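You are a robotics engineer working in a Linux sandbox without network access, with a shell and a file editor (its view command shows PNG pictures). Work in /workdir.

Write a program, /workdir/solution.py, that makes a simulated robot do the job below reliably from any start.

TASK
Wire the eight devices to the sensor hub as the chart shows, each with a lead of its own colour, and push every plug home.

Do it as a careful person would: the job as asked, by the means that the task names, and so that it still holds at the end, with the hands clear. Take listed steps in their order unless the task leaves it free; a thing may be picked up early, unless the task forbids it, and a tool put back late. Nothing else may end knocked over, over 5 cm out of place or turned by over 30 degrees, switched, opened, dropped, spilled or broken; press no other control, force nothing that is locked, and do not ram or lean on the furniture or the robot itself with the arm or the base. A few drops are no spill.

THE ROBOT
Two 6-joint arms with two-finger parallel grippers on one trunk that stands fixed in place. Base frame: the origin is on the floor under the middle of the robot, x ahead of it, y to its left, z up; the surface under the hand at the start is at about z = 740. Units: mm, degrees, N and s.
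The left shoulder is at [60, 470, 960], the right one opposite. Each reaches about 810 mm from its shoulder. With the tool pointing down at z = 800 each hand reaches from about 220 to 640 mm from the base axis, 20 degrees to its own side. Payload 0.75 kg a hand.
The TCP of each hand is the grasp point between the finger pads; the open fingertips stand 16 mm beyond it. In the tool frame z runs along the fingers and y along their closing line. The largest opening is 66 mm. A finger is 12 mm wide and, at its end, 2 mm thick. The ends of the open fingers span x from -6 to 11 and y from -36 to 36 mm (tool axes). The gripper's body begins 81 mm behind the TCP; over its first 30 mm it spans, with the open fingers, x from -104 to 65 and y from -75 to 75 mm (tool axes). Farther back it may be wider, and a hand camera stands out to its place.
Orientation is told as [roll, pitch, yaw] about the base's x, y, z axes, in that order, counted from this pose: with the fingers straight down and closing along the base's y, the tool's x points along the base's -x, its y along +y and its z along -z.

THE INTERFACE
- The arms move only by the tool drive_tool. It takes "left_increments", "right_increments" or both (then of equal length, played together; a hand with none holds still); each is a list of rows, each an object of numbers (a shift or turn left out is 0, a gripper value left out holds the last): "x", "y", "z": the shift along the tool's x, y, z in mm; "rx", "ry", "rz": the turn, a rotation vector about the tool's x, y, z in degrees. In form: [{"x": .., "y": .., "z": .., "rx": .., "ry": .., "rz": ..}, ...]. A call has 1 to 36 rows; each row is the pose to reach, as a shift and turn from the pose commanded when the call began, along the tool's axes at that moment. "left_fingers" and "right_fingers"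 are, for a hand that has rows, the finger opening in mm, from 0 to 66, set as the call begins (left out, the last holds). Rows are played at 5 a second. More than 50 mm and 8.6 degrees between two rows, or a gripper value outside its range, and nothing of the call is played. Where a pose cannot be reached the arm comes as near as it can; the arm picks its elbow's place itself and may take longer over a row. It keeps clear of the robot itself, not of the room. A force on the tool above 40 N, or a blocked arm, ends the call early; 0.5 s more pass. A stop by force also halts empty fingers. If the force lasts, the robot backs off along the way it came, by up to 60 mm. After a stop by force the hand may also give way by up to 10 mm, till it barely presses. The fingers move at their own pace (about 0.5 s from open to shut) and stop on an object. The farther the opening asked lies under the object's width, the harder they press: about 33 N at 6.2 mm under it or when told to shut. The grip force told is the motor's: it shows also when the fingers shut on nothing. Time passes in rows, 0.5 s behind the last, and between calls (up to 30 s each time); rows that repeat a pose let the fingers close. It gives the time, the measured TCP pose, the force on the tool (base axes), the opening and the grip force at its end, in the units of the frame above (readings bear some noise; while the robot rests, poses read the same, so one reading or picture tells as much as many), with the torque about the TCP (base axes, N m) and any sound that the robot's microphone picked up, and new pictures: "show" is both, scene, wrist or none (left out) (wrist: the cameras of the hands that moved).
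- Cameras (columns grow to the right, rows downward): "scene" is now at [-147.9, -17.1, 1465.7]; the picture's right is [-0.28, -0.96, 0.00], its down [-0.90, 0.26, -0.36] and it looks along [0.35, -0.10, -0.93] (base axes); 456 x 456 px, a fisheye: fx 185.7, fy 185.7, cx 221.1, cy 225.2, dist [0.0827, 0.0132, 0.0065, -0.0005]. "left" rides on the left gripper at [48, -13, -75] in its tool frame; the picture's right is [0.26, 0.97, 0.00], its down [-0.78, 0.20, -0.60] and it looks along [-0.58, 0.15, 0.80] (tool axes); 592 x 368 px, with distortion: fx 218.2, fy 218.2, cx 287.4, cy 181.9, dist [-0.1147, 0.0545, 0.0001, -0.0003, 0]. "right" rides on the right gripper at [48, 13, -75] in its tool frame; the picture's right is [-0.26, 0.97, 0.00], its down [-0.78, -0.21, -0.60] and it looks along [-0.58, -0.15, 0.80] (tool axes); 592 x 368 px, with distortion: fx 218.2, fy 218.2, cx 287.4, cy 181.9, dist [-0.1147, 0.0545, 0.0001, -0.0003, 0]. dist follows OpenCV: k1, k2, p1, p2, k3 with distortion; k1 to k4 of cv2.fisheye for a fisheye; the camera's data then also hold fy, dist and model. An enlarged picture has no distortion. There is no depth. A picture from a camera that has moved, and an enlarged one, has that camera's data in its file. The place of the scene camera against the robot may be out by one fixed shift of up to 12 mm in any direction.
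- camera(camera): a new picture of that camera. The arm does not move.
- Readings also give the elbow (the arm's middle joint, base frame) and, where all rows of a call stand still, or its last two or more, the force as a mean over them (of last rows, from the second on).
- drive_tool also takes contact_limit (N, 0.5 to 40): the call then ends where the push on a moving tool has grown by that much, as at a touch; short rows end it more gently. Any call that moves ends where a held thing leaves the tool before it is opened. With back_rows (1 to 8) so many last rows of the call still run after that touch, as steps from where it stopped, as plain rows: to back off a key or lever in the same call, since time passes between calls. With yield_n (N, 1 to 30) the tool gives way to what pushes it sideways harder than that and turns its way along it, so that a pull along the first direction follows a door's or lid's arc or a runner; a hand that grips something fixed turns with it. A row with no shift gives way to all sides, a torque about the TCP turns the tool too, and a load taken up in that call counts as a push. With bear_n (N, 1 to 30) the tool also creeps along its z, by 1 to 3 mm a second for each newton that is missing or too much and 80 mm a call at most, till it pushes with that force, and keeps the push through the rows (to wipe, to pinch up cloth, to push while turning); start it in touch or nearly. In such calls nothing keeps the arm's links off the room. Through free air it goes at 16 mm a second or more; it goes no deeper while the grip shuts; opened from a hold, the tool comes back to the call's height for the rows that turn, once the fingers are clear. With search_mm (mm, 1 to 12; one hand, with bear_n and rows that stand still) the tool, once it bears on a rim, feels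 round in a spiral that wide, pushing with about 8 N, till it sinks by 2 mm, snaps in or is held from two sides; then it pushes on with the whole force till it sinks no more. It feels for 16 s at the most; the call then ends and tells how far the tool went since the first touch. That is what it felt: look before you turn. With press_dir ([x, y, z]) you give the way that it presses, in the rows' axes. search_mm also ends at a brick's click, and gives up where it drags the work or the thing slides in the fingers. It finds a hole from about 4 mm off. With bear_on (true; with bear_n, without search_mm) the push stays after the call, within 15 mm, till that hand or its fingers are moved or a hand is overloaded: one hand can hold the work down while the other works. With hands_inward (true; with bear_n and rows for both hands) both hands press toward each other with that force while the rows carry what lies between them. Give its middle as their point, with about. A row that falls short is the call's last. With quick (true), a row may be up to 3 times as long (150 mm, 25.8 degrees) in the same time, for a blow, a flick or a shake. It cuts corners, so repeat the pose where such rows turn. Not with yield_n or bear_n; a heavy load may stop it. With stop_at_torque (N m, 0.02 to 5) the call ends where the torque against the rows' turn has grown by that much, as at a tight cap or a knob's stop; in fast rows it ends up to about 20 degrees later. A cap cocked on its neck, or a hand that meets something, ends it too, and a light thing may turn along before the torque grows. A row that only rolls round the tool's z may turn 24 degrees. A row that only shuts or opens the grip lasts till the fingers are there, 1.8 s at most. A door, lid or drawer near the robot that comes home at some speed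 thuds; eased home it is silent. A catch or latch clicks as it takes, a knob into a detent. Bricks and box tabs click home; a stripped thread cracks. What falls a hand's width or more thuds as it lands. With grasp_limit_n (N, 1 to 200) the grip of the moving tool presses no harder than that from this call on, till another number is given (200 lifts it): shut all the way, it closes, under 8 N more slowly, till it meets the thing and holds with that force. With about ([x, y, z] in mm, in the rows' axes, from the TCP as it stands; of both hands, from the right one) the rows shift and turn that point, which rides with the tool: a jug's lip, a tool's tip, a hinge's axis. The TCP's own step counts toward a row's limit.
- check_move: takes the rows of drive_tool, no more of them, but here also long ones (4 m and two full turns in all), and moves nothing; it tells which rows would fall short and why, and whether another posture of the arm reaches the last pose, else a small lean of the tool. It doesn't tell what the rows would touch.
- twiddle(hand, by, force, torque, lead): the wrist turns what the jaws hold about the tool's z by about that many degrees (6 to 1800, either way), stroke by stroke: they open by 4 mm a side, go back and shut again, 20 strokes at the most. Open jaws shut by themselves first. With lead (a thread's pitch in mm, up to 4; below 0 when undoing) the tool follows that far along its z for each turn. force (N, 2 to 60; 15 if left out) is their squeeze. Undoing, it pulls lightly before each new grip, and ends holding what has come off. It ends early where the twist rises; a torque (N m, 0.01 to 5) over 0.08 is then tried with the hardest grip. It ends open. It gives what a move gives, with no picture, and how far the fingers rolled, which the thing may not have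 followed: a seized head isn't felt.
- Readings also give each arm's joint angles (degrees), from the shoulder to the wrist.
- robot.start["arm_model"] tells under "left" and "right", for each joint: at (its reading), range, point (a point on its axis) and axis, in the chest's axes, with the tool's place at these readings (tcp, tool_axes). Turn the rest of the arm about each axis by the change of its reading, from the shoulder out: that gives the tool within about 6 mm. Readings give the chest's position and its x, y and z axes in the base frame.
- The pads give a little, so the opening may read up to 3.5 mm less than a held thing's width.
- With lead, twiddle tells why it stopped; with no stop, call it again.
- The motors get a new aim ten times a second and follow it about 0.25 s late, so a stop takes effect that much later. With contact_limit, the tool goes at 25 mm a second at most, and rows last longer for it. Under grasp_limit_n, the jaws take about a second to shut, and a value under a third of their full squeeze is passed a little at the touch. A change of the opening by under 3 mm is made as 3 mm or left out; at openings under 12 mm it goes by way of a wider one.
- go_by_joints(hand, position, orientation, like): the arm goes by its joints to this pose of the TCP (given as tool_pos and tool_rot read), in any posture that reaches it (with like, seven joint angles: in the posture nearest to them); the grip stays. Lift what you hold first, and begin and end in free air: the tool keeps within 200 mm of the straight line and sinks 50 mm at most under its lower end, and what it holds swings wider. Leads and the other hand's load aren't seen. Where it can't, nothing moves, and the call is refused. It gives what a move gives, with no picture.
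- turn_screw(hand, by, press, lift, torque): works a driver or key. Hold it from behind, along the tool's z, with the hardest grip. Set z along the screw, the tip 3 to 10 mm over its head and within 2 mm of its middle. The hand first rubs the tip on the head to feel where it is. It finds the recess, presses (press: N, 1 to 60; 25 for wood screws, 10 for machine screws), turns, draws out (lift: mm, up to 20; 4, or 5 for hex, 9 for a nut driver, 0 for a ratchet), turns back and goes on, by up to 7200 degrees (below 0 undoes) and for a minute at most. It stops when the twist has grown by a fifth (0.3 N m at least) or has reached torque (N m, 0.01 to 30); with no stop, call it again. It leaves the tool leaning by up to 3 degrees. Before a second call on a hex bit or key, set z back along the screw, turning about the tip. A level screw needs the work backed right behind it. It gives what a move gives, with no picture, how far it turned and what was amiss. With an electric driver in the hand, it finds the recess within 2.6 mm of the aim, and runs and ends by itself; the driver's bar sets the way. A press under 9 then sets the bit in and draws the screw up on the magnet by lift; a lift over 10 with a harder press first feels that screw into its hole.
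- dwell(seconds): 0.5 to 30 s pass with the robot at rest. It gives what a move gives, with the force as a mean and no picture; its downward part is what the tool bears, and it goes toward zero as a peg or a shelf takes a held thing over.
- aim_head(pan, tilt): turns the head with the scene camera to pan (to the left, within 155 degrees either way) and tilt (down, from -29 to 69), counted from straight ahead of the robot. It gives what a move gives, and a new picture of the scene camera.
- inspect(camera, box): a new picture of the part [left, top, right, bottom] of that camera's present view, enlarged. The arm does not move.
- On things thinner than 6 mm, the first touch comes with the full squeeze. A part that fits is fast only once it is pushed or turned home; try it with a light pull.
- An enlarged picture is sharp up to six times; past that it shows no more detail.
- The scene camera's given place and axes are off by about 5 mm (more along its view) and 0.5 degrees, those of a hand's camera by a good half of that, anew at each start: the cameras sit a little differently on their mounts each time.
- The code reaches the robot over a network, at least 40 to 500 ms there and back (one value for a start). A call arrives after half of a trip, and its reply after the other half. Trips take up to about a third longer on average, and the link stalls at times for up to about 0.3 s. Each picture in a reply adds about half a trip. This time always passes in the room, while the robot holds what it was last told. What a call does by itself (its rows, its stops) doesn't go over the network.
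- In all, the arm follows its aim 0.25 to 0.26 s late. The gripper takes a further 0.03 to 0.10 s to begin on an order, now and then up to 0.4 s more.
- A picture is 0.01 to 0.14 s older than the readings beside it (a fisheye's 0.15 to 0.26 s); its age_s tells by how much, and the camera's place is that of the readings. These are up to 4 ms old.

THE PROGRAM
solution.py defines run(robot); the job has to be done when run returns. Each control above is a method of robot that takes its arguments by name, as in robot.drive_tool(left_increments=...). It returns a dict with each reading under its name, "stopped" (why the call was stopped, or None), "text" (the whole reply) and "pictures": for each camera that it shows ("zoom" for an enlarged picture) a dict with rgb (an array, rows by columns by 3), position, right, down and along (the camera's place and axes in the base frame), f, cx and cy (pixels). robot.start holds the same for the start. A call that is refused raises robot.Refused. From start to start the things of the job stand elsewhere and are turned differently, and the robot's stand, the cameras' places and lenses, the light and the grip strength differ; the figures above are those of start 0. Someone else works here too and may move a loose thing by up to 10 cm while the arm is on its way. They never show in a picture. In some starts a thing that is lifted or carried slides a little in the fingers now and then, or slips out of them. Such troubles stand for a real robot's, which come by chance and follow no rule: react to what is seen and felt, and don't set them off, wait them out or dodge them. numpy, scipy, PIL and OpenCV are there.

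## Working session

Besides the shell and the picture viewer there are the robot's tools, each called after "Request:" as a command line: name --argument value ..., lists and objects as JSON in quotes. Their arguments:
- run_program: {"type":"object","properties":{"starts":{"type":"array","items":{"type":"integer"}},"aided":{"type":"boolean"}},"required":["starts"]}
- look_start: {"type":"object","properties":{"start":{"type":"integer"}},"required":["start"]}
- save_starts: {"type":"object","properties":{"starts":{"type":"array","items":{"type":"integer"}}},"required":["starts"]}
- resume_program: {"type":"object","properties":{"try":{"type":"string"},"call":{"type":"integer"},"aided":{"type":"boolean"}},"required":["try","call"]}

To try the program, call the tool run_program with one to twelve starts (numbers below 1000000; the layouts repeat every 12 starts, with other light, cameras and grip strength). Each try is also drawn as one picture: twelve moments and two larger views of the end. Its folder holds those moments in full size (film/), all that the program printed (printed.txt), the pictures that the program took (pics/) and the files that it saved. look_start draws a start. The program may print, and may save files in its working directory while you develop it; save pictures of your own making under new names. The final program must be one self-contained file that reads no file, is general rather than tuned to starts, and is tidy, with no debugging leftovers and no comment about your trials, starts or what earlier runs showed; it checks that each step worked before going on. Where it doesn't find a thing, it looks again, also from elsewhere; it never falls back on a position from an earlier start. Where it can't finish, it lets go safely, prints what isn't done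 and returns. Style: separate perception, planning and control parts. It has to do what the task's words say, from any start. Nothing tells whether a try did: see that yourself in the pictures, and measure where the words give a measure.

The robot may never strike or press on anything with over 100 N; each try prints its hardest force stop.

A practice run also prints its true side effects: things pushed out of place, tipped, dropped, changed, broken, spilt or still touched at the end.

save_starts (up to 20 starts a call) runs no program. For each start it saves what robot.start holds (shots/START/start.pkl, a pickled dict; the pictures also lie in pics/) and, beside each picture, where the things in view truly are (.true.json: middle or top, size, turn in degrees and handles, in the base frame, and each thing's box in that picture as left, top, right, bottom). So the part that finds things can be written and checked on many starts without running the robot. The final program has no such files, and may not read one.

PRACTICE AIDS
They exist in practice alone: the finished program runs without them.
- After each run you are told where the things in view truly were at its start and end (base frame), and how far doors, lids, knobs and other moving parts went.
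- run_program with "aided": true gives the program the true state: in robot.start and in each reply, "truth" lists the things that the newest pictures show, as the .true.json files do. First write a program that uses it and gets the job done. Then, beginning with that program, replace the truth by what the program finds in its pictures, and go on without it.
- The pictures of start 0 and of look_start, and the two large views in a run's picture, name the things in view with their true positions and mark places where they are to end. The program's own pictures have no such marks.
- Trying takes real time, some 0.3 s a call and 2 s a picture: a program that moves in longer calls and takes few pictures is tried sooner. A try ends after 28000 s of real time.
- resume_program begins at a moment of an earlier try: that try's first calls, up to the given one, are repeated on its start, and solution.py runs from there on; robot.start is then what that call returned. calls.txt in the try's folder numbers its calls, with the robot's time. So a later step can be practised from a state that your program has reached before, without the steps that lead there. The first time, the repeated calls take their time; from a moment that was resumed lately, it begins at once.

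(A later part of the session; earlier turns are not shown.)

```bash
cd /workdir; cat dev/b9.py; cat src/00_head.py src/25_leads.py
```

```text
# b9.py RUN start first last ycentre: a part of consecutive table maps, with the step drawn in
exec(open('dev/lg.py').read())
import re
d=f'runs/{sys.argv[1]}_start{sys.argv[2]}'; E=[e for e in load(d) if e['tag']=='table' and len(e['views'])==3]
S=[l for l in open(d+'/out.txt') if 'STEP' in l]; ims=[]; yc=float(sys.argv[4])
for k in map(int,sys.argv[3].split(',')):
    if k>=len(S): continue
    n=int(S[k].split()[0]); e=[e for e in E if e['n']<=n][-1]
    g=Grid.level(-175,yc,170,165,0.9,PLUG_RADIUS)
    im=mosaic([unpv(v) for v in e['views']],g)[0]
    im=np.clip(255*(im/min(255,np.percentile(im,99.7)))**0.8,0,255).astype(np.uint8)[...,::-1].copy()
    P=re.findall(r'\((-?\d+),(-?\d+),',S[k]); px=[tuple(int(v) for v in g.pixel(np.array([float(a),float(b),0]))[::-1]) for a,b in P]
    cv2.circle(im,px[0],4,(0,0,255),-1)
    if len(px)>1: cv2.arrowedLine(im,px[0],px[1],(0,0,255),1)
    w=S[k].split(); cv2.putText(im,'#%d %s %s sp%s'%(k,w[3],w[4],w[w.index('spot')+1]),(5,15),0,.5,(0,255,0)); ims.append(im)
while len(ims)%4: ims.append(ims[0]*0)
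cv2.imwrite('/tmp/m.png',np.vstack([np.hstack(ims[i:i+4]) for i in range(0,len(ims),4)]))
"""Wires the eight devices to the sensor hub as the chart shows.

Lengths are in mm, angles in degrees, poses are 4x4 matrices. Unless said otherwise,
places are in the rack frame, which the head camera finds anew in every run: its origin
lies on the table under the middle of the rack's face, x points into the rack, z up.
"""
import contextlib
import copy
import itertools
import math
from collections import Counter
from dataclasses import dataclass, replace

import cv2
import numpy as np
from scipy import ndimage
from scipy.optimize import least_squares, linear_sum_assignment
from scipy.spatial import cKDTree
from scipy.spatial.transform import Rotation

# Dimensions of the equipment.
TABLE_Z = 740.0
SOCKET_Z = 42.0
DEVICE_Y = (405.0, 335.0, 265.0, 195.0, -195.0, -265.0, -335.0, -405.0)
PORT_Y = tuple(126.0 - 36.0 * k for k in range(8))
HOLE_RADIUS = 5.05
RING_RADIUS = 10.5

# A plug's outline as (place along its axis from the middle, radius); the tip is last.
PLUG_OUTLINE = np.array([(-27.5, 3.0), (-16.6, 5.1), (-16.5, 6.0), (-15.0, 7.45), (6.3, 7.45),
                         (6.5, 7.2), (17.5, 7.2), (17.6, 4.3), (27.5, 4.3)])
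PLUG_HALF = 27.5
PLUG_RADIUS = 7.45
SEAT_DEPTH = 10.0
CABLE_RADIUS = 2.2
CABLE_LENGTH = 408.0

X, Y, Z = np.eye(3)


class Trouble(Exception):
    """A step did not work out."""


class NoPlug(Trouble):
    """A plug is not where it was expected."""


class Propped(Trouble):
    """A plug that was thought to lie flat turns out to stand on its tip."""


# ======================================================================================
# Perception: the leads on the table
# ======================================================================================

@dataclass(eq=False)
class Plug:
    """A plug's middle and the unit vector towards its tip."""
    centre: np.ndarray
    axis: np.ndarray
    score: float = 1.0
    socket: float = None

    @classmethod
    def seated(cls, y):
        return cls(socket_point(y) + (SEAT_DEPTH - PLUG_HALF) * X, X, socket=y)

    @property
    def heading(self):
        return float(heading_of(self.axis))

    @property
    def pitch(self):
        """How far its tip points down."""
        return -math.degrees(math.asin(self.axis[2]))

    @property
    def propped(self):
        """Whether it rests on its tip, with its rear held up by the cable."""
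        return self.pitch > 9

    @property
    def frame(self):
        """Its pose, with the origin where the table is under a plug that lies flat."""
        if self.propped:
            return pose(self.centre, turn(self.heading * Z) @ turn(self.pitch * Y)) @ pose(-PLUG_RADIUS * Z)
        return pose(self.centre * (1, 1, 0), turn(self.heading * Z))

    def at(self, along):
        return self.centre + np.multiply.outer(along, self.axis)

    def moved(self, frame):
        return Plug(apply(frame, self.centre), frame[:3, :3] @ self.axis, self.score)


@dataclass(eq=False)
class Lead:
    """Two plugs, the cable's course between them if known, and how far they may have moved since they were seen."""
    colour: str
    plugs: list
    link: Link = None
    cable: np.ndarray = None
    roam: float = 8.0
    failures: float = 0

    def loose(self):
        return [plug for plug in self.plugs if plug.socket is None]

    def seated(self):
        return [plug for plug in self.plugs if plug.socket is not None]

    def course(self, plug):
        """The cable's course from this plug on, as far as it is known."""
        if self.cable is None:
            return plug.at(-PLUG_HALF - Trail.STRIDE * np.arange(1, 8))
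        first, last = np.linalg.norm(self.cable[[0, -1]] - plug.at(-PLUG_HALF), axis=1)
        return self.cable if first < last else self.cable[::-1]

    def outline(self):
        """Points along its plugs and its cable."""
        along = np.arange(-PLUG_HALF, PLUG_HALF, Trail.STRIDE)
        return np.vstack([points for plug in self.plugs for points in (plug.at(along), self.course(plug))])

    def touches(self, other):
        return cKDTree(other.outline()).query(self.outline())[0].min() < 12


def plug_radius(along):
    return np.interp(along, *PLUG_OUTLINE.T, left=CABLE_RADIUS, right=0.0)


def crossings(first, second):
    """The indices into two courses for each place at which they cross."""
    gaps, nearest = cKDTree(second).query(first)
    left = np.cross(np.gradient(second, axis=0)[nearest], first - second[nearest])[:, 2] > 0
    return np.c_[np.arange(len(first)), nearest][1:][(left[1:] != left[:-1]) & (gaps[1:] < 5)]


class TableMap:
    """The table in front of the rack as seen from above."""
    STEP = 1.5
    RIDGE_ANGLES = 18
    HIDDEN_BEFORE_X = -318.0

    def __init__(self, views):
        self.grid = Grid.level(-165, 0, 195, 530, self.STEP, PLUG_RADIUS)
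        fine = Grid(self.grid.point(-0.25, -0.25), self.grid.down / 2, self.grid.right / 2, 2 * np.array(self.grid.shape))
        image, seen = mosaic(views, fine)
        self.image = cv2.resize(image, self.grid.shape[::-1], interpolation=cv2.INTER_AREA)
        self.seen = seen[::2, ::2] & (self.grid.points()[..., 0] > self.HIDDEN_BEFORE_X)
        self.views, self.eye = views, views[0].eye
        self.light = np.log(self.image.max(2) + 12.0).astype(np.float32)
        self.light[~seen[::2, ::2]] = np.median(self.light[self.seen])
        layers = self._layers()
        self.things = self._things(layers)
        self.ridges = self._ridges(layers)
        self.plugs = self._plugs()
        self.empty_sockets = {point[1] for view in views for point, _ in find_holes(view, 2)}

    def _kernel_axes(self, heading, size):
        x, y = -np.mgrid[-size:size + 1, -size:size + 1] * self.STEP
        cos, sin = direction(heading)[:2]
        return x * cos + y * sin, y * cos - x * sin

    def _layers(self):
        """For each colour, how much each place stands out from the table in it (0 to 1)."""
        table = cv2.morphologyEx(cv2.medianBlur(self.light, 5), cv2.MORPH_OPEN, np.ones((17, 17), np.uint8))
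        table = cv2.blur(table, (17, 17))
        yellow = np.clip((yellowness(self.image) - 0.2) / 0.3, 0, 1)
        return {'yellow': yellow, 'grey': np.clip((self.light - table - 0.08) / 0.3, 0, 1) * (1 - yellow)}

    def _things(self, layers):
        """The points of the map, short of the rail, at which something other than the table shows."""
        points = self.grid.points()
        labels, _ = ndimage.label((sum(layers.values()) > 0.7) & self.seen & (points[..., 0] < -14), np.ones((3, 3)))
        return points[(labels > 0) & (np.bincount(labels.ravel())[labels] > 8)]

    def _ridges(self, layers):
        """For each colour and direction, how much each place looks like a piece of cable (0 to 1)."""
        ridges = {colour: [] for colour in layers}
        for heading in np.arange(self.RIDGE_ANGLES) * 180 / self.RIDGE_ANGLES:
            along, across = self._kernel_axes(heading, 7)
            middle, *sides = (np.exp(-(along / 5.5) ** 2 - ((across - t) / 1.2) ** 2) for t in (0, -4.5, 4.5))
            for colour, layer in layers.items():
                core, left, right = (cv2.filter2D(layer, -1, k / k.sum()) for k in (middle, *sides))
                ridges[colour].append(core - 0.45 * np.minimum(left, right) - 0.25 * np.maximum(left, right))
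        return {colour: np.clip(np.array(stack) / 0.75, 0, 1) for colour, stack in ridges.items()}

    def _plugs(self):
        """Whatever looks like a loose plug, by colour. A doubtful one is listed both ways round."""
        light = self.light - self.light.mean()
        headings, scores = np.arange(0, 360, 10), []
        for heading in headings:
            along, across = self._kernel_axes(heading, 29)
            inside = np.clip((plug_radius(along) - np.abs(across)) / self.STEP + 0.5, 0, 1) * (along < PLUG_HALF)
            weight = (np.abs(across) < 13) * (np.abs(along + 3) < 37) * np.where((along > 6.5) & (inside > 0), 0.6, 1.0)
            shape = inside - (inside * weight).sum() / weight.sum()
            spread = cv2.filter2D(light ** 2, -1, weight) - cv2.filter2D(light, -1, weight) ** 2 / weight.sum()
            norm = np.sqrt((shape ** 2 * weight).sum() * (np.maximum(spread, 0) + weight.sum() * 0.05 ** 2))
            scores.append(cv2.filter2D(light, -1, shape * weight) / norm)
        scores = np.array(scores)
        tops = (scores == ndimage.maximum_filter(scores, (7, 11, 11), mode=('wrap', 'nearest', 'nearest'))) & (scores > 0.45)
        found = {colour: [] for colour in self.ridges}
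        for k, i, j in sorted(zip(*np.nonzero(tops)), key=lambda index: -scores[index]):
            before, top, after = scores[[k - 1, k, (k + 1) % len(headings)], i, j]
            heading = headings[k] + 5 * (after - before) / (2 * top - before - after + 1e-9)
            plug = Plug(self.grid.point(i, j), direction(heading), float(top))
            body = self.cells(plug.at(np.arange(-14, 5, 2.0)))
            if plug.at(np.array([-20, 20]))[:, 0].max() < -5 and self.seen[body].all():
                fan = heading + np.arange(-24, 25, 6)
                tails = plug.at(-PLUG_HALF) - np.multiply.outer([6, 12, 18, 24], direction(fan))
                names = [colour_name(colour) for colour in self.image[body]]
                for colour in found:
                    if names.count(colour) >= 3:
                        doubt = 0.35 * self.lack_of_cable(colour, tails, fan).min(1).mean() + 0.1 * (names.count(colour) < 5)
                        found[colour].append(replace(plug, score=plug.score - doubt))
        return {colour: sorted((plug for plug in plugs if plug.score > 0.45), key=lambda plug: -plug.score)[:14]
                for colour, plugs in found.items()}

    def cells(self, points):
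        return tuple(np.clip(np.round(v).astype(int), 0, n - 1) for v, n in zip(self.grid.pixel(points), self.grid.shape))

    def lack_of_cable(self, colour, points, headings):
        """0 where a cable of this colour runs through the point along the heading, 1 where none does."""
        cells = self.cells(points)
        layer = np.round(np.asarray(headings) * self.RIDGE_ANGLES / 180).astype(int) % self.RIDGE_ANGLES
        return np.where(self.seen[cells], (1 - self.ridges[colour][(layer, *cells)]) ** 2, 0.2)

    def holds_plug(self, socket):
        return socket not in self.empty_sockets and protrusion(self.views, socket) < SEAT_DEPTH

    def protrusions(self, sockets):
        """For each of these sockets, how much farther than usual its plug stands out."""
        seen = [protrusion(self.views, y) for y in sockets]
        return np.array(seen) - np.median(seen + [0.0, 0.0])

    def _shade(self, course, k):
        """The least brightness along the middle of a cable about one point of its course."""
        index, steps = np.arange(len(course)) - k, np.linspace(-4, 4, 41)
        curve = np.polyfit(index[np.abs(index) < 8], course[np.abs(index) < 8], 2)
        offsets = np.array([a + b * steps / 4 for a, b in itertools.product(np.linspace(-2, 2, 9), repeat=2)])
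        points = np.vander(steps, 3) @ curve + offsets[..., None] * np.cross(unit(curve[1]), Z)
        lines = np.log(max((colours.max(2) * inside for colours, inside in (view.sample(points) for view in self.views)), key=np.sum) + 10.0)
        return np.sort(lines[lines.mean(1).argmax()])[:8].mean()

    def upper_plug(self, lead):
        """The plug whose end of the cable lies on top where the cable crosses itself, or None.

        The lower strand is shaded where it passes under.
        """
        course = lead.course(lead.plugs[0])
        nearness = np.triu(5 - np.linalg.norm(course[:, None] - course, axis=2), 15)
        if nearness.max() <= 0:
            return None
        return lead.plugs[np.argmax([self._shade(course, k) for k in np.unravel_index(nearness.argmax(), nearness.shape)])]

    def _gap(self, colour, course, k):
        """How far a cable's colour is broken about one point of its course."""
        part = slice(max(k - 3, 0), k + 4)
        return self.lack_of_cable(colour, course[part], heading_of(np.gradient(course, axis=0))[part]).max()

    def twists(self, first, second):
        """For two (lead, plug) whose strands wind round each other: at each crossing, whether the first is on top.

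        The crossings are counted from the plugs on. Two in a row with the same cable on top cancel out.
        """
        courses = [lead.course(plug) for lead, plug in (first, second)]
        places, tops, length = crossings(*courses), [], len(courses[0])
        if not len(places) or places.max() > 0.65 * length or places[0].max() > length / 2 or (np.diff(places[:, 1]) < 0).any():
            return tops
        for place in places:
            faults = [self._gap(lead.colour, course, k) if first[0].colour != second[0].colour else -self._shade(course, k)
                      for (lead, _), course, k in zip((first, second), courses, place)]
            tops = tops[:-1] if tops[-1:] == [faults[0] < faults[1]] else tops + [faults[0] < faults[1]]
        return tops

    def without(self, colour, points):
        """This map with the cables of a colour rubbed out about these points."""
        table = copy.copy(self)
        table.ridges = {colour: self.ridges[colour] * (cKDTree(points).query(self.grid.points(), distance_upper_bound=3.5)[0] > 3.5)}
        return table

    def at_height(self, points, z=PLUG_RADIUS):
        """Slides points along their lines of sight to a height; by default to where they show on the map."""
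        sight = points - self.eye
        return self.eye + sight * ((z - self.eye[2]) / sight[..., 2])[..., None]

    def tipped(self, plug, pitch):
        """The plug that rests on its tip with this pitch, if it shows on the map where this one does."""
        rear, centre, tip = self.at_height(plug.at(np.array([-PLUG_HALF, 0, PLUG_HALF])))
        cos, sin = direction(pitch)[:2]
        drop, axis = (centre - self.eye) * sin / (self.eye[2] - centre[2]), unit(tip - rear)
        return Plug(self.at_height(centre, max(PLUG_HALF * sin + plug_radius(PLUG_HALF) * cos, PLUG_RADIUS)),
                    drop + axis * (math.sqrt((drop @ axis) ** 2 + 1 - drop @ drop) - drop @ axis))


class Trail:
    """The likely courses of a cable from a plug on, by default to about its middle, found by a beam search."""
    STRIDE, WIDTH, LEEWAY = 4.0, 400, 10
    BENDS = np.array([0, -4, 4, -9, 9, -16, 16, -26, 26.0])

    def __init__(self, table, plug, colour, length=CABLE_LENGTH / 2):
        start, behind = table.at_height(plug.at(np.array([-PLUG_HALF, -PLUG_HALF - 5])))
        heading = heading_of(behind - start)
        places = start + np.outer([0, -1.5, 1.5, -3, 3], direction(heading + 90))
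        headings, turning, costs = np.full(5, heading), np.zeros(5), np.zeros(5)
        self.count = int((length + (0 if plug.socket is None else 30)) / self.STRIDE)
        self.history, ends, self.end_index = [], [], []
        for count in range(self.count + self.LEEWAY):
            parents = np.repeat(np.arange(len(places)), len(self.BENDS))
            bends = np.tile(self.BENDS, len(places))
            headings = headings[parents] + bends
            places = places[parents] + self.STRIDE * direction(headings)
            costs = (costs[parents] + table.lack_of_cable(colour, places, headings)
                     + (bends / 35) ** 2 + ((bends - turning[parents]) / 30) ** 2)
            order = np.argsort(costs)
            cells = np.round(places[:, :2] / 3) @ (1e5, 1e2) + np.round(headings % 360 / 12)
            keep = order[np.sort(np.unique(cells[order], return_index=True)[1])[:self.WIDTH]]
            places, headings, turning, costs = places[keep], headings[keep], bends[keep], costs[keep]
            self.history.append((places, parents[keep]))
            surplus = np.full(len(keep), (count + 1 - self.count) * self.STRIDE / 14)
            state = np.c_[places[:, :2] / 3, direction(headings)[:, :2] * 4, np.sqrt(costs), surplus]
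            if count + 1 == self.count:
                self.middle = state
            if count + self.LEEWAY >= self.count:
                ends.append(state)
                self.end_index += [(count, k) for k in range(len(keep))]
        self.ends = cKDTree(np.vstack(ends))

    def _course(self, count, index):
        course = []
        for places, parents in self.history[count::-1]:
            course.append(places[index])
            index = parents[index]
        return np.array(course[::-1])

    def best(self):
        return self._course(self.count - 1, 0)

    def join(self, other):
        """Cost and course of the best cable from this plug to the other's."""
        gaps, partners = other.ends.query(self.middle * (1, 1, -1, -1, 0, 0), distance_upper_bound=8.0)
        costs = gaps ** 2 + self.middle[:, 4] ** 2
        best = costs.argmin()
        if not np.isfinite(costs[best]):
            return np.inf, None
        return costs[best], np.vstack([self._course(self.count - 1, best), other._course(*other.end_index[partners[best]])[::-1]])


def overlapping(first, second):
    along = np.linspace(-14, 14, 8)
    return np.linalg.norm(first.at(along)[:, None] - second.at(along), axis=2).min() < 7


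def count_near(points, point):
    return sum(np.linalg.norm((other - point)[:2]) < 8 for other in points)


def cheapest_disjoint(choices, clash):
    """One (cost, plugs, ...) from each list such that no two plugs clash and the sum of costs is least."""
    partial = [(0.0, (), ())]
    for options in choices:
        partial = sorted(((cost + option[0], used + option[1], chosen + (option,))
                          for cost, used, chosen in partial for option in options
                          if not any((a, b) in clash for a in used for b in option[1])),
                         key=lambda entry: entry[0])[:300]
    return partial[0][2] if partial else ()


class LeadFinder:
    """Tells which plugs on a map of the table belong to which lead of one colour."""
    WORST_CABLE, UNSEEN = 30.0, 15.0

    def __init__(self, table, colour, phantoms=()):
        """Phantoms are places at which a close look found no plug."""
        self.table, self.colour = table, colour
        self.plugs = [replace(plug, score=plug.score - 0.08 * count_near(phantoms, plug.centre)) for plug in table.plugs[colour]]
        self.plugs = [plug for plug in self.plugs if plug.score > 0.45]
        self.trails = {plug: Trail(table, plug, colour) for plug in self.plugs}
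        self.clash = {(a, b) for a in self.plugs for b in self.plugs if overlapping(a, b)}
        self.cables = {}

    def _cable(self, first, second):
        if (first, second) not in self.cables:
            if first not in self.trails:
                self.trails[first] = Trail(self.table, first, self.colour)
            cost, course = self.trails[first].join(self.trails[second])
            self.cables[first, second] = (cost, course) if cost < self.WORST_CABLE else (self.WORST_CABLE, None)
        return self.cables[first, second]

    def _pairs(self):
        return [pair for pair in itertools.combinations(self.plugs, 2) if pair not in self.clash]

    @staticmethod
    def _doubt(plug):
        return 70 * max(0.8 - plug.score, 0)

    def discover(self, count):
        """So many leads, of which nothing is known yet; the two plugs of an unused lead lie close."""
        options = []
        for pair in self._pairs():
            cost, course = self._cable(*pair)
            apart = np.linalg.norm(pair[0].centre - pair[1].centre)
            if course is not None:
                options.append((cost + sum(map(self._doubt, pair)) + min(apart, 200) / 30, pair, course))
        chosen = cheapest_disjoint([options] * count, self.clash)
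        return [Lead(self.colour, list(pair), cable=course) for _, pair, course in chosen]

    def _options(self, lead):
        def moved(old, new):
            shift = np.linalg.norm(new.centre - old.centre) + 25 * np.linalg.norm(new.axis - old.axis)
            return self._doubt(new) + 5 * math.log1p(shift / lead.roam)

        options, loose = [], lead.loose()
        if len(loose) == 2:
            for pair in self._pairs():
                cost, course = self._cable(*pair)
                for order in (pair, pair[::-1]):
                    options.append((cost + sum(map(moved, loose, order)), order, order, course))
            for plug, k in itertools.product(self.plugs, (0, 1)):
                order = (plug, None) if k == 0 else (None, plug)
                options.append((self.WORST_CABLE + moved(loose[k], plug) + self.UNSEEN, (plug,), order, None))
        else:
            for plug in self.plugs:
                cost, course = self._cable(lead.seated()[0], plug)
                options.append((cost + moved(loose[0], plug), (plug,), (plug,), course))
        options = sorted(options, key=lambda option: option[0])[:25]
        return options + [(self.WORST_CABLE + self.UNSEEN * len(loose), (), (None,) * len(loose), None)]

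    def update(self, leads):
        """Gives known leads the plugs that fit the cables' courses and their last places best."""
        chosen = cheapest_disjoint([self._options(lead) for lead in leads], self.clash)
        for lead, (_, _, found, course) in zip(leads, chosen):
            for old, new in zip(lead.loose(), found):
                old.score = 0.0 if new is None else new.score
                if new is not None:
                    old.centre, old.axis = new.centre, new.axis
            lead.cable = course
            if None not in found:
                lead.roam = Lead.roam


def follow_cable(table, lead, leads):
    """Follows the cable of a half-wired lead from its socket on, and guesses that its loose plug is where it ends."""
    courses = [other.cable if other.loose() else Trail.join(*(Trail(table, plug, other.colour) for plug in other.plugs))[1]
               for other in leads if other is not lead and other.colour == lead.colour]
    table = table.without(lead.colour, np.vstack([np.empty((0, 3))] + [course for course in courses if course is not None]))
    lead.cable = Trail(table, lead.seated()[0], lead.colour, CABLE_LENGTH).best()
    plug, = lead.loose()
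    plug.axis = unit(lead.cable[-1] - lead.cable[-4])
    plug.centre, plug.score = lead.cable[-1] + PLUG_HALF * plug.axis, 0.0


class Clutter:
    """Where cables and other plugs are around a plug that is to be taken.

    What the loose plugs and their cables do not account for hangs from the sockets, at a
    height that one picture does not tell; so it counts at each height that it may have.
    A loose plug counts as thinner than it is, since it rolls away from a finger on its flank.
    """

    def __init__(self, table, leads, target, own_length=185.0):
        def near(points, reach):
            gaps, nearest = cKDTree(points).query(table.things)
            return gaps < np.broadcast_to(reach, len(points))[nearest]

        along = np.arange(-PLUG_HALF, PLUG_HALF, 1.5)
        on_plug, on_cable, own = np.zeros((3, len(table.things)), bool)
        flanks = []
        for lead in leads:
            for plug in (plug for plug in lead.loose() if plug.score or plug is target):
                on_plug |= near(table.at_height(plug.at(along)), plug_radius(along) + 4)
                on_cable |= near(lead.course(plug)[:56], 5.5)
                if plug is target:
                    own = near(lead.course(plug)[:int(own_length / Trail.STRIDE)], 5.5)
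                else:
                    across = np.outer(np.maximum(plug_radius(along) - 4, 0), direction(plug.heading + 90))
                    flanks += [plug.at(along) + across, plug.at(along) - across]
        hanging = table.things[~on_plug & ~on_cable & ~own]
        hanging = hanging[cKDTree(hanging).query_ball_point(hanging, 5.0, return_length=True) > 9]
        lowest, highest = np.interp(hanging[:, 0], (-150, -30), (3, 34)), np.interp(hanging[:, 0], (-260, -90), (16, 46))
        hanging = np.vstack([table.at_height(hanging, z) for z in np.linspace(lowest, highest, 3)])
        self.points = np.vstack([hanging, table.things[on_cable & ~on_plug & ~own], *flanks])
        self.weights = np.where(np.arange(len(self.points)) < len(hanging), 1.0, 0.5)
        self.plan = cKDTree(self.points[:, :2])
        self.seated = [plug for lead in leads for plug in lead.seated()]
        bodies = [plug.at(np.arange(-PLUG_HALF, PLUG_HALF, 4)) + across * Y for plug in self.seated for across in (-5, 5)]
        self.roof = cKDTree(np.vstack([hanging, *bodies])[:, :2])

    def around(self, point, reach):
        """The points within reach of a place, and how bad it is to catch each."""
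        near = self.plan.query_ball_point(point[:2], reach)
        return self.points[near], self.weights[near]

    def roomier_side(self, tool):
        """How much more room there is to the left of the fingers than to their right."""
        x, y, _ = apply(inverse(tool), self.around(tool[:3, 3], 30)[0]).T
        left, right = (np.min(side * y[(np.abs(x) < 10) & (side * y > 0)], initial=20) for side in (1, -1))
        return left - right

    def clearance(self, points):
        return self.plan.query(points[..., :2])[0]

    def covers(self, points):
        """Whether a seated plug or a hanging cable is above each of these points."""
        return self.roof.query(points[..., :2])[0] < 9
```

```bash
cd /workdir; cat src/30_plan.py src/50_job.py
```

```text
# ======================================================================================
# Planning
# ======================================================================================

OPENING = 22.0
HAND_POINTS = np.array([
    *((across * (6.5 + 0.33 * t), side * (OPENING / 2 + out * (2 + 0.3 * t)), 16 - t)
      for t in range(0, 71, 5) for across in (-1, -0.5, 0, 0.5, 1) for side in (-1, 1) for out in (0, 1)),
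    *itertools.product((-35, 0, 35), np.linspace(-75, 75, 11), (-111, -96, -81)),
    *itertools.product(np.linspace(-104, 65, 25), (-21, 0, 21), (-111, -81))])


def backed(tool, distance):
    """The pose so far back along the fingers."""
    return shifted(tool, -distance * tool[:3, 2])


def lean_for(held):
    """How far the fingers lean when a held plug, given in the tool frame, is level."""
    return math.degrees(math.atan2(held.axis[2], -held.axis[0]))


def holding(held, tip, roll, pitch=0.0):
    """The tool's pose at which a held plug points into the rack with its tip at this point."""
    rotation = tool_rotation(0, lean_for(held) + pitch, roll)
    return pose(tip - rotation @ held.at(PLUG_HALF), rotation)


@dataclass
class Grip:
    """Which arm takes a plug, at which spot of the plug's frame, and how its fingers lean and roll.

    A plug that lies under something is drawn back so far before it is lifted, and the
    fingers come down a little aside to keep clear of a neighbour.
    """
    arm: object
    spot: np.ndarray
    draw: float
    lean: float
    roll: float
    aside: float = 0.0
    socket_roll: float = 0.0
    hazard: float = 0.0
    cost: float = 0.0

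    @property
    def overhang(self):
        """How far the plug's middle is from the fingers."""
        return np.linalg.norm(self.spot[:2, 3])

    def held(self):
        """Where a plug that is taken by its middle will sit in the tool frame."""
        lean = math.radians(self.lean)
        rotation = tool_rotation(0, self.lean)
        height = 16 * math.cos(lean) + 10 * math.sin(lean) + 0.24 * abs(self.roll) - PLUG_RADIUS
        return Plug(np.array([height * math.tan(lean) + 1.5, 0, -height]) @ rotation, X @ rotation)

    def on(self, plug):
        """The tool's pose for taking this plug from the table."""
        return plug.frame @ self.spot @ holding(self.held(), (PLUG_HALF, self.aside, PLUG_RADIUS), self.roll)

    def pull(self, plug):
        """The shift that draws this plug out."""
        return -self.draw * (plug.frame @ self.spot)[:3, 0]


@dataclass
class Step:
    """One action on a plug.

    With a socket: 'seat' a loose plug in it, 'push' a seated one further in, or 'reseat' it.
    With a place: 'lay' the plug there, also to 'unhook' its lead from another; or take its
    cable and 'drag' that over the table, or 'haul' it over the wired cables, towards it.
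    """
    action: str
    lead: Lead
    plug: Plug
    grip: Grip
    socket: float = None
    place: Plug = None


def strain(arm, tool, longest):
    """How awkward a pose is: a stretched arm is imprecise and a straight wrist is singular."""
    reach, bend, side, twist = arm.calibration.posture(tool)
    if reach > longest or bend < 7 or bend > 105 or (side < -1 and bend < 20) or abs(twist) > 160:
        return np.inf
    return (max(reach - longest + 50, 0) / 22) ** 2 + (max(17 - bend, 0) / 4) ** 2 + (max(-side, 0) / 3) ** 2


def hits_rack(tool, margin):
    """Whether the hand comes this near to the rack's face or to what stands on top of the devices."""
    x, y, z = apply(tool, HAND_POINTS).T
    at_device = np.abs(y[:, None] - DEVICE_Y).min(1) < 18 + margin
    return ((x > -margin) & (z < 100 + margin) | at_device & (x > 12 - margin) & (z < 155 + margin)).any()


def hazard(tool, clutter):
    """How likely open fingers at this pose are to catch a cable or to hit a plug or the rack."""
    if any(hits_rack(backed(tool, distance), 7) for distance in (0, 55, 110)):
        return np.inf
    hand = apply(tool, HAND_POINTS)
    along = np.linspace(-PLUG_HALF, PLUG_HALF - 1, 19)
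    gap = min([(np.linalg.norm(hand[:, None] - plug.at(along), axis=2) - plug_radius(along)).min()
               for plug in clutter.seated if np.linalg.norm(plug.centre - tool[:3, 3]) < 90], default=2)
    points, weights = clutter.around(tool[:3, 3], 50)
    x, y, z = apply(inverse(tool), points).T
    outside = np.maximum(np.abs(x) - 7 - 0.25 * (16 - z), np.abs(y) - OPENING / 2 - 3)
    caught = np.sort(np.clip(1 - outside / 5, 0, 1) * weights)[-4:].sum() / 4
    return np.inf if gap < -1 else 8 * caught + 3 * max(2 - gap, 0)


def assign_links(leads, links):
    """Gives each link the lead of its colour that lies in the same order from left to right."""
    for colour in {link.colour for link in links}:
        mine = sorted((lead for lead in leads if lead.colour == colour), key=lambda lead: sum(p.centre[1] for p in lead.plugs))
        for lead, link in zip(mine, sorted((link for link in links if link.colour == colour), key=lambda link: link.device)):
            lead.link = link


def looped(lead):
    """Whether the cable would form a loop if its two loose plugs were drawn apart as they lie."""
    if len(lead.loose()) < 2 or lead.cable is None:
        return False
    right, left = sorted(lead.plugs, key=lambda plug: plug.centre[1])
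    headings = np.r_[180, heading_of(-right.axis), heading_of(np.diff(lead.course(right), axis=0)), left.heading, 0]
    return wrap(np.diff(headings)).sum() > 0


def open_ends(lead):
    """(plug, socket) for each end of a lead that is still to be seated, such that the cable gets no loop."""
    taken = [plug.socket for plug in lead.seated()]
    sockets = sorted(y for y in (lead.link.device, lead.link.port) if y not in taken)
    return list(zip(sorted(lead.loose(), key=lambda plug: plug.centre[1], reverse=bool(looped(lead))), sockets))


def on_cable(course, k):
    """A point of a cable's course as a pose on the table, heading for the plug."""
    return pose((*course[k, :2], 0), turn(heading_of(course[k - 2] - course[k + 2]) * Z))


def handholds(lead, plug, clutter):
    """(spot, draw) for each place at which a plug can be taken, first its middle, last far along its cable."""
    course = lead.course(plug)
    line = np.vstack([plug.at(np.arange(PLUG_HALF, -PLUG_HALF, -Trail.STRIDE)), course])
    covered = Trail.STRIDE * np.flatnonzero(clutter.covers(line))
    spots = [(pose(along * X), PLUG_HALF - along) for along in (0, 11, -9, -22)]
    spots += [(inverse(plug.frame) @ on_cable(course, k), 2 * PLUG_HALF + Trail.STRIDE * k)
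              for k in (3, 6, 10, 15, 20, 27) if k + 2 < len(course) and not plug.propped]
    return [(spot, max(covered[covered < from_tip] + 10, default=0.0)) for spot, from_tip in spots]


def intrusion(y, links):
    """How far a place lies inside the stretch that the cables of these links will hang over, or too near to it."""
    return np.max([0 * y] + [np.minimum(y - min(link.device, link.port), max(link.device, link.port) - y) + 28
                             for link in links], 0)


def table_places(rear, front):
    """Places for a plug's middle on a part of the table."""
    return np.moveaxis(np.mgrid[rear:front + 1:10, -480:481:4, PLUG_RADIUS:PLUG_RADIUS + 1], 0, -1).reshape(-1, 3)


def rank(lead):
    """Inner devices come first, and of two such the one that is nearer to its port."""
    return abs(lead.link.device), abs(lead.link.device - lead.link.port)


def cheapest(steps):
    return min(steps, key=lambda step: step.grip.cost, default=None)


class Planner:
    """Chooses the next step.

    A wired cable hangs over the table, where fingers that reach for a plug would catch it.
    So the inner devices are wired first, and before that the other leads are laid out in
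    lanes beside them, uncrossed and well back from the rack.
    """
    PATIENCE, MOST_FAILURES = 4, 12
    MOST_TRIES = {'lay': 6, 'unhook': 4, 'drag': 3, 'haul': 5, 'push': 2, 'reseat': 2}
    LANE_WIDTH, LANE_LEEWAY, BERTH = 43.0, 15.0, 23.0
    BIGHT_INDEX, BIGHT_X, REARMOST_X = 35, -272.0, -292.0
    NOT_HOME, COME_LOOSE = 1.7, 3.5
    WIRING_LEANS = (16, 19, 22, 25, 28, 32, 36)

    def __init__(self, arms, leads):
        self.arms, self.leads = arms, leads
        self.setbacks, self.tries = [], Counter()

    def note(self, step):
        """Counts a step: those at a socket for that socket, the others for their lead."""
        self.tries[step.action, step.lead if step.socket is None else step.socket] += 1

    def start_afresh(self):
        """After a step that worked, things lie differently: a lead that was put off gets another chance."""
        self.setbacks.clear()
        for lead in self.leads:
            lead.failures = min(lead.failures, self.PATIENCE - 1)

    def _may(self, action, subject):
        return self.tries[action, subject] < self.MOST_TRIES[action]

    def queue(self):
        """The unfinished leads in the order in which they are to be wired."""
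        return sorted((lead for lead in self.leads if lead.loose() and lead.failures < self.MOST_FAILURES),
                      key=lambda lead: (lead.failures // self.PATIENCE, len(lead.loose()), rank(lead)))

    def standing_out(self, table, limit):
        """(lead, plug, distance) for each seated plug that stands out of its socket by more than the limit."""
        seated = [(lead, plug) for lead in self.leads for plug in lead.seated()]
        distances = table.protrusions([plug.socket for _, plug in seated])
        return [(*entry, distance) for entry, distance in zip(seated, distances) if distance > limit]

    def mending(self, table):
        """A step for a plug that is not home, or None. One that still holds is left till all are wired."""
        for lead, plug, distance in self.standing_out(table, self.COME_LOOSE if self.queue() else self.NOT_HOME):
            stuck = distance > self.COME_LOOSE and self.tries['push', plug.socket] > self.tries['reseat', plug.socket]
            action = 'reseat' if stuck else 'push'
            if self._may(action, plug.socket):
                grips = [Grip(arm, np.eye(4), 0.0, lean, 0.0) for arm in self.arms for lean in self.WIRING_LEANS]
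                return cheapest(self._seatings(action, lead, plug, plug.socket, grips))
        return None

    def next_step(self, table):
        """What to do next for the first lead of the queue, or None if none of its plugs can be taken."""
        queue = self.queue()
        lead = queue[0]
        for step in () if lead.seated() else self._layings_out(table, queue):
            if step and step.grip.hazard < 4:
                return step
        for plug, socket in sorted(open_ends(lead), key=lambda end: -abs(end[0].centre[1] - end[1])):
            step = plug.score and self._advance(lead, plug, socket, Clutter(table, self.leads, plug))
            if step:
                return step
        return None

    def _lanes(self, side):
        """For each lead on one side, from the inside out, the two lanes in which its plugs wait."""
        ranked, outer = sorted(self.leads, key=rank), -np.inf
        for k, lead in enumerate(ranked):
            if side * lead.link.device > 0:
                edge = max([outer] + [side * y for other in ranked[:k] for y in (other.link.device, other.link.port)])
                inner = max(edge + self.LANE_WIDTH, (side * (lead.link.device + lead.link.port) - self.LANE_WIDTH) / 2)
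                outer = inner + self.LANE_WIDTH
                yield lead, sorted((side * inner, side * outer))

    def _layings_out(self, table, queue):
        """Steps, or None in their place, that get the waiting leads ready; the most urgent first.

        Once unhooked, leads move outwards beginning with the outermost, then inwards beginning with the innermost.
        """
        yield from self._unhookings(table, queue)
        for side in (1, -1):
            waiting = [(lead, lanes) for lead, lanes in self._lanes(side) if not lead.seated() and lead.failures < self.PATIENCE]
            for way, leads in ((side, waiting[::-1]), (-side, waiting)):
                for lead, lanes in leads:
                    yield from self._laying_out(table, lead, lanes, way, [other.link for other in queue[:queue.index(lead)]])

    def _unhookings(self, table, queue):
        """Where two leads wind round each other, the plug of the upper strand has to go over the other's."""
        ends = [(lead, plug) for lead in queue if not lead.seated() and lead.cable is not None and not looped(lead) for plug in lead.plugs]
        for (lead, plug), (under, other) in itertools.permutations(ends, 2):
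            twists = lead is not under and table.twists((lead, plug), (under, other))
            if twists and twists[0]:
                way = np.sign(other.centre[1] - plug.centre[1])
                step = self._shifting(table, lead, plug, other.centre[1], way, self.BERTH, self.BERTH * len(twists))
                yield step and self._may('unhook', step.lead) and replace(step, action='unhook')

    def _shifting(self, table, lead, plug, start, way, least, spare):
        """Lays a plug at least so far one way beyond start, with room to spare beyond it; if need be, first the next plug."""
        beyond = [(way * (other.centre[1] - start), owner, other) for owner in self.leads for other in owner.loose()]
        room, *neighbour = min((entry for entry in beyond if entry[0] > 0), key=lambda entry: entry[0], default=[np.inf])
        if room < least + spare:
            return self._shifting(table, *neighbour, start + way * room, way, least + spare + 10 - room, self.BERTH)
        return self._laying(lead, plug, start + way * least, Clutter(table, self.leads, plug),
                            lambda y: np.where((way * (y - start) < least - 2) | (way * (y - start) > room - spare + 3), np.inf, 0.0))

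    def _laying_out(self, table, lead, lanes, way, links):
        """Steps that move a lead one way into its lanes, if it touches another or is in the way of these links."""
        outwards = way * lead.link.device > 0
        tangled = any(lead.touches(other) for other in self.leads if other is not lead and not other.seated())
        in_way = outwards and (any(way * link.device > 0 for link in links)
                               or any(intrusion(plug.centre[1], links) for plug in lead.plugs))
        if looped(lead) and self._may('lay', lead):
            yield self._uncrossing(lead, table)
        if lead.cable is not None and self._may('drag', lead):
            spine = (lead.cable + lead.cable[::-1])[self.BIGHT_INDEX:len(lead.cable) // 2] / 2
            back, astray = max(spine[0, 0] - self.BIGHT_X, 0), way * (np.mean(lanes) - spine[:, 1])
            if (astray.max() > (self.LANE_LEEWAY if tangled else 50 if in_way else np.inf)
                    or back > (20 + 15 * self.tries['drag', lead] if in_way else 60)):
                yield self._dragging(lead, table, back, way * max(astray[0], 0) * (tangled or in_way))
        for (plug, _), lane in sorted(zip(open_ends(lead), lanes), key=lambda entry: -way * entry[1]):
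< truncated lines 294-301 >
..."""
        plug = table.upper_plug(lead)
        if plug is None:
            return None
        other, = (other.centre[1] for other in lead.plugs if other is not plug)
        way = np.sign(other - plug.centre[1])
        return self._laying(lead, plug, other + way * self.LANE_WIDTH, Clutter(table, self.leads, plug),
                            lambda y: np.where(way * (y - other) < 18, np.inf, 0.0))

    def _dragging(self, lead, table, back, sideways):
        """Drags a lead by its bight so far back from the rack and so far to the left, best by the leading strand."""
        steps = []
        for plug in lead.plugs:
            course, clutter = lead.course(plug), Clutter(table, self.leads, plug)
            for k in (k for k in range(20, 41, 2) if course[k, 0] > self.REARMOST_X):
                spot = inverse(plug.frame) @ on_cable(course, k)
                goal = pose((max(course[k, 0] - back, self.REARMOST_X), course[k, 1] + sideways, 0)) @ inverse(spot)
                place = Plug(PLUG_RADIUS * Z, X).moved(goal)
                cost = abs(k - 36) / 4 + 1.5 * (sideways * (course[k, 1] - course[-1 - k, 1]) < 0)
                steps += [Step('drag', lead, plug, replace(grip, cost=grip.cost + cost + strain(grip.arm, grip.on(place), 586)), place=place)
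                          for grip in self._grips(plug, spot, 0.0, (0, 10), clutter)]
        return cheapest(step for step in steps if np.isfinite(step.grip.cost))

    def hauling(self, table, lead):
        """Pulls at the cable of a half-wired lead so that its loose plug comes into the open, or gives None."""
        (anchor,), (plug,) = lead.seated(), lead.loose()
        course, clutter, steps = lead.course(plug), Clutter(table, self.leads, plug, CABLE_LENGTH), []
        goals = table_places(self.REARMOST_X, -85)
        for k in (k for k in range(15, 64, 3) if course[k, 0] > self.REARMOST_X and self._may('haul', lead)):
            trailing, apart = PLUG_HALF + k * Trail.STRIDE, np.linalg.norm(plug.centre - goals, axis=1)
            ends = goals + trailing * unit(plug.centre - goals)
            costs = (np.maximum(30 - clutter.clearance(ends), 0) / 5) ** 2 + np.abs(ends[:, 1] - lead.link.device) / 80
            costs += ((ends[:, 0] + 160) / 50) ** 2 + abs(k - 21 - 9 * self.tries['haul', lead]) / 10
            span = np.linalg.norm(np.array([goals, goals * (1, 0, 1) + course[k] * Y]) - anchor.at(-PLUG_HALF), axis=2).max(0)
            costs[(apart < trailing + 50) | (span > CABLE_LENGTH - trailing - 10)] = np.inf
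            place = Plug(plug.centre + goals[costs.argmin()] - course[k], plug.axis)
            for heading in (0, 180):
                spot = inverse(plug.frame) @ on_cable(course, k) @ pose(rotation=turn(heading * Z))
                steps += [Step('haul', lead, plug, replace(grip, cost=grip.cost + costs.min() + strain(grip.arm, grip.on(place), 586)), place=place)
                          for grip in self._grips(plug, spot, 0.0, (0, 10), clutter)]
        return cheapest(step for step in steps if np.isfinite(step.grip.cost))

    def _advance(self, lead, plug, socket, clutter):
        """Seats the plug, unless it is safer to fetch it out into the open first."""
        grips = self._grips(plug, *handholds(lead, plug, clutter)[0], self.WIRING_LEANS, clutter)
        seating, allowed = cheapest(self._seatings('seat', lead, plug, socket, grips)), 2.0 + 0.3 * self.tries['lay', lead]
        if seating and seating.grip.hazard < allowed:
            return seating
        laying = self._laying(lead, plug, lead.link.device, clutter, np.zeros_like)
        return seating if seating and (not laying or seating.grip.hazard < laying.grip.hazard + allowed) else laying

    def _grips(self, plug, spot, draw, leans, clutter):
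        """The ways in which a plug can be taken at a spot."""
        for arm, lean, roll in itertools.product(self.arms, leans, (0, -8, 8)):
            grip = Grip(arm, spot, draw, lean, roll)
            leeway = 2.2 if grip.overhang < 20 else 4.5
            grip.aside = np.clip(clutter.roomier_side(grip.on(plug)), -leeway, leeway)
            tool = grip.on(plug)
            drawn = [shifted(tool, share * grip.pull(plug) + 6 * Z) for share in (0.5, 1) if draw]
            grip.cost = max(strain(arm, at, 586) for at in [tool] + drawn) + (roll / 6) ** 2 + draw / 40
            if np.isfinite(grip.cost):
                grip.hazard = (hazard(tool, clutter) + sum(hazard(at, clutter) for at in drawn) / 4
                               + 3.5 * count_near(self.setbacks, (plug.frame @ spot)[:3, 3]))
                grip.cost += grip.hazard
            if np.isfinite(grip.cost):
                yield grip

    @staticmethod
    def _seatings(action, lead, plug, socket, grips):
        """The ways in which a plug that is held with one of these grips can be pushed into a socket."""
        for grip, roll in itertools.product(grips, (0, 8, 16, 23, 29, 35)):
            tool = holding(grip.held(), socket_point(socket) + SEAT_DEPTH * X, -grip.arm.sign * roll)
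            cost = grip.cost + strain(grip.arm, tool, 570) + (roll / 25) ** 2 + ((grip.lean - 24) / 8) ** 2
            if np.isfinite(cost) and not hits_rack(tool, 2):
                chosen = replace(grip, socket_roll=-grip.arm.sign * roll, cost=cost, hazard=max(grip.hazard, cost - 8))
                yield Step(action, lead, plug, chosen, socket=socket)

    def _laying(self, lead, plug, y, clutter, unwanted):
        """The best way to take a plug, if need be by its cable, and to lay it at a free place near a lane, or None."""
        grips = [replace(grip, cost=grip.cost + math.sqrt(grip.overhang) / 3 + ((grip.lean - 12) / 16) ** 2)
                 for spot, draw in handholds(lead, plug, clutter) for grip in self._grips(plug, spot, draw, (0, 10, 18, 26, 34), clutter)]
        places = self._places(lead, plug, y, clutter, unwanted)
        steps = [Step('lay', lead, plug, replace(grip, cost=grip.cost + cost + strain(arm, grip.on(place), 586)), place=place)
                 for arm in self.arms for grip in sorted((g for g in grips if g.arm is arm), key=lambda g: g.cost)[:4]
                 for cost, place in places if not hits_rack(grip.on(place), 7)]
        return cheapest(step for step in steps if np.isfinite(step.grip.cost))

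    @staticmethod
    def _places(lead, plug, y, clutter, unwanted):
        """(cost, place) for the freest places near a lane, the best of each strip of the table.

        A cable that is pushed together springs back, so a plug is laid about as far from its bight as it was.
        """
        centres, course = table_places(-270, -60), lead.course(plug)
        bight = course[45] if len(course) > 45 else plug.centre - 200 * direction(np.clip(plug.heading, -30, 30))
        axes = direction(np.clip(heading_of(centres - bight), -50, 50))
        gaps = clutter.clearance(centres + np.multiply.outer(np.arange(-28, 21, 8), axes)).min(0)
        slack = np.linalg.norm(plug.centre - bight) - np.linalg.norm(centres - bight, axis=1)
        costs = ((np.maximum(26 - gaps, 0) / 3.5) ** 2 + np.abs(centres[:, 1] - y) / 10 + ((centres[:, 0] + 115) / 55) ** 2
                 + np.maximum(slack / 12, -slack / 30) + 3 * (np.linalg.norm(centres - plug.centre, axis=1) < 15)
                 + unwanted(centres[:, 1]))
        for anchor in lead.seated():
            span = np.linalg.norm(centres - PLUG_HALF * axes - anchor.at(-PLUG_HALF), axis=1)
            costs[span > CABLE_LENGTH - 70] = np.inf
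        order = np.argsort(costs)
        best = order[np.unique(centres[order, 1] // 64, return_index=True)[1]]
        return [(costs[k], Plug(centres[k], axes[k])) for k in best]


class HoleSearch:
    """Where a hole may lie, relative to where it seems to be, after tries that missed it."""

    def __init__(self):
        self.offsets = np.moveaxis(np.mgrid[-4:4.1:0.2, -4:4.1:0.2], 0, -1)
        self.belief = (1 + ((self.offsets / (1.3, 1.8)) ** 2).sum(-1)) ** -2

    def missed(self, offset):
        self.belief *= 1 - 0.85 * np.exp(-((self.offsets - offset) ** 2).sum(-1) ** 2)

    def best(self):
        chance = ndimage.gaussian_filter(self.belief, 3.5)
        return self.offsets[np.unravel_index(chance.argmax(), chance.shape)]


# ======================================================================================
# The job
# ======================================================================================

class Job:
    MOST_STEPS = 100

    def __init__(self, robot):
        self.head = Head(robot)
        self.arms = [Arm(robot, side) for side in ('left', 'right')]
        self.hands = {arm: Hand(arm) for arm in self.arms}
        self.links, self.leads, self.phantoms, self.table = [], [], [], None
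        self.planner = Planner(self.arms, self.leads)

    def prepare(self):
        """Finds the rack, reads the chart and calibrates the hands; if that fails, from another aim of the head."""
        for aim in Head.AIMS:
            for arm in self.arms:
                arm.park()
            try:
                face, self.links = self.head.find_rack(*aim)
                for hand in self.hands.values():
                    hand.calibrate(face, self.head.base())
                return
            except Trouble as trouble:
                print(f'Looking again: {trouble}.')
        raise Trouble('the rack or the chart cannot be made out')

    def find_leads(self):
        for places in ((), (), (300, 0, -300), (150, -150, 380, -380)):
            self.table = self.head.table()
            for y in places:
                self.look_closer(y)
            self.leads[:] = [lead for colour in self.table.plugs for lead in
                             LeadFinder(self.table, colour).discover(sum(link.colour == colour for link in self.links))]
            if len(self.leads) == len(self.links):
                return assign_links(self.leads, self.links)
        self.leads.clear()
        raise Trouble('the leads cannot be told apart')

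    def look_closer(self, y):
        """Adds to the map the plugs that a hand's camera sees about this place."""
        with contextlib.suppress(Trouble):
            for colour, plugs in self.hands[self.arms[0 if y > 0 else 1]].overview(y).plugs.items():
                self.table.plugs[colour] += plugs

    def track_leads(self):
        for colour in self.table.plugs:
            leads = [lead for lead in self.leads if lead.colour == colour and lead.loose()]
            if leads:
                LeadFinder(self.table, colour, self.phantoms).update(leads)

    def take_stock(self):
        """Checks on the map that the seated plugs are still in their sockets, and finds the loose ones anew."""
        for lead in self.leads:
            for plug in lead.seated():
                if plug.socket in self.table.empty_sockets:
                    self.unseat(lead, plug)
        self.track_leads()

    @staticmethod
    def unseat(lead, plug):
        print(f'A plug of {lead.link} has come out.')
        plug.socket, plug.centre, lead.roam = None, plug.centre - 60 * X, 150.0

    def next_step(self):
        """The next step. A plug that cannot be made out is looked for from nearer, then pulled out by its cable, then put off."""
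        while not (step := self.planner.mending(self.table)) and self.planner.queue():
            lead = self.planner.queue()[0]
            last_seen = np.clip(lead.loose()[0].centre[1], -380, 380)
            for y in (None, last_seen, (lead.link.device + lead.link.port) / 2):
                if y is not None:
                    self.look_closer(y)
                    self.track_leads()
                if step := self.planner.next_step(self.table):
                    return step
            lead.roam = 150.0
            if lead.seated():
                if lead.cable is None:
                    follow_cable(self.table, lead, self.leads)
                if step := self.planner.hauling(self.table, lead):
                    return step
            lead.failures += Planner.PATIENCE
            self.table = self.head.table()
            self.take_stock()
        return step

    def carry_out(self, step, hand):
        if step.plug.socket is None:
            hand.approach(step.plug, step.grip, self.table, step.lead.colour)
            hand.take(step.plug)
        else:
            hand.take_seated(step.socket, step.grip)
        if step.action == 'push':
            hand.push()
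        elif step.action == 'reseat':
            hand.draw_out()
            hand.seat(step.socket)
        elif step.action == 'seat':
            hand.lift(step.plug)
            hand.seat(step.socket)
        elif step.action in ('lay', 'unhook'):
            hand.lift(step.plug)
            hand.lay(step.place)
            step.plug.centre, step.plug.axis = step.place.centre, step.place.axis
        else:
            hand.drag(step.place, 12 if step.action == 'drag' else 60)

    def perform(self, step):
        """Carries out a step, then looks at what came of it."""
        lead, plug, hand = step.lead, step.plug, self.hands[step.grip.arm]
        self.planner.note(step)
        hand.arm.snapped, lead.roam = False, 150.0 if step.action == 'haul' else 50.0
        try:
            self.carry_out(step, hand)
            self.planner.start_afresh()
        except Propped:
            lead.failures += 0.5
            return hand.arm.park()
        except Trouble as trouble:
            print(f'Trying again: {trouble}.')
            lead.failures += 1
            self.planner.setbacks.append((plug.frame @ step.grip.spot)[:3, 3])
            if isinstance(trouble, NoPlug):
                self.phantoms.append(plug.centre)
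                if plug.socket is not None:
                    self.unseat(lead, plug)
            hand.abandon(plug if step.action in ('seat', 'lay', 'unhook') else None)
        hand.arm.park()
        self.table = self.head.table()
        if step.action == 'seat' and (hand.arm.snapped or self.table.holds_plug(step.socket)):
            lead.plugs[lead.plugs.index(plug)] = Plug.seated(step.socket)
        self.take_stock()

    def work(self):
        self.prepare()
        self.find_leads()
        for _ in range(self.MOST_STEPS):
            step = self.next_step()
            if step is None:
                return
            self.perform(step)

    def report(self):
        unfinished = [lead for lead, _, _ in self.planner.standing_out(self.table, Planner.COME_LOOSE)] if self.leads else []
        done = [lead.link for lead in self.leads if not lead.loose() and lead not in unfinished]
        for link in self.links:
            if link not in done:
                print(f'Not done: {link}.')
        print(f'{len(done)} of {len(DEVICE_Y)} devices are wired.')


def run(robot):
    job = Job(robot)
    try:
        job.work()
    except Trouble as trouble:
        print(f'Giving up: {trouble}.')
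    job.report()
```

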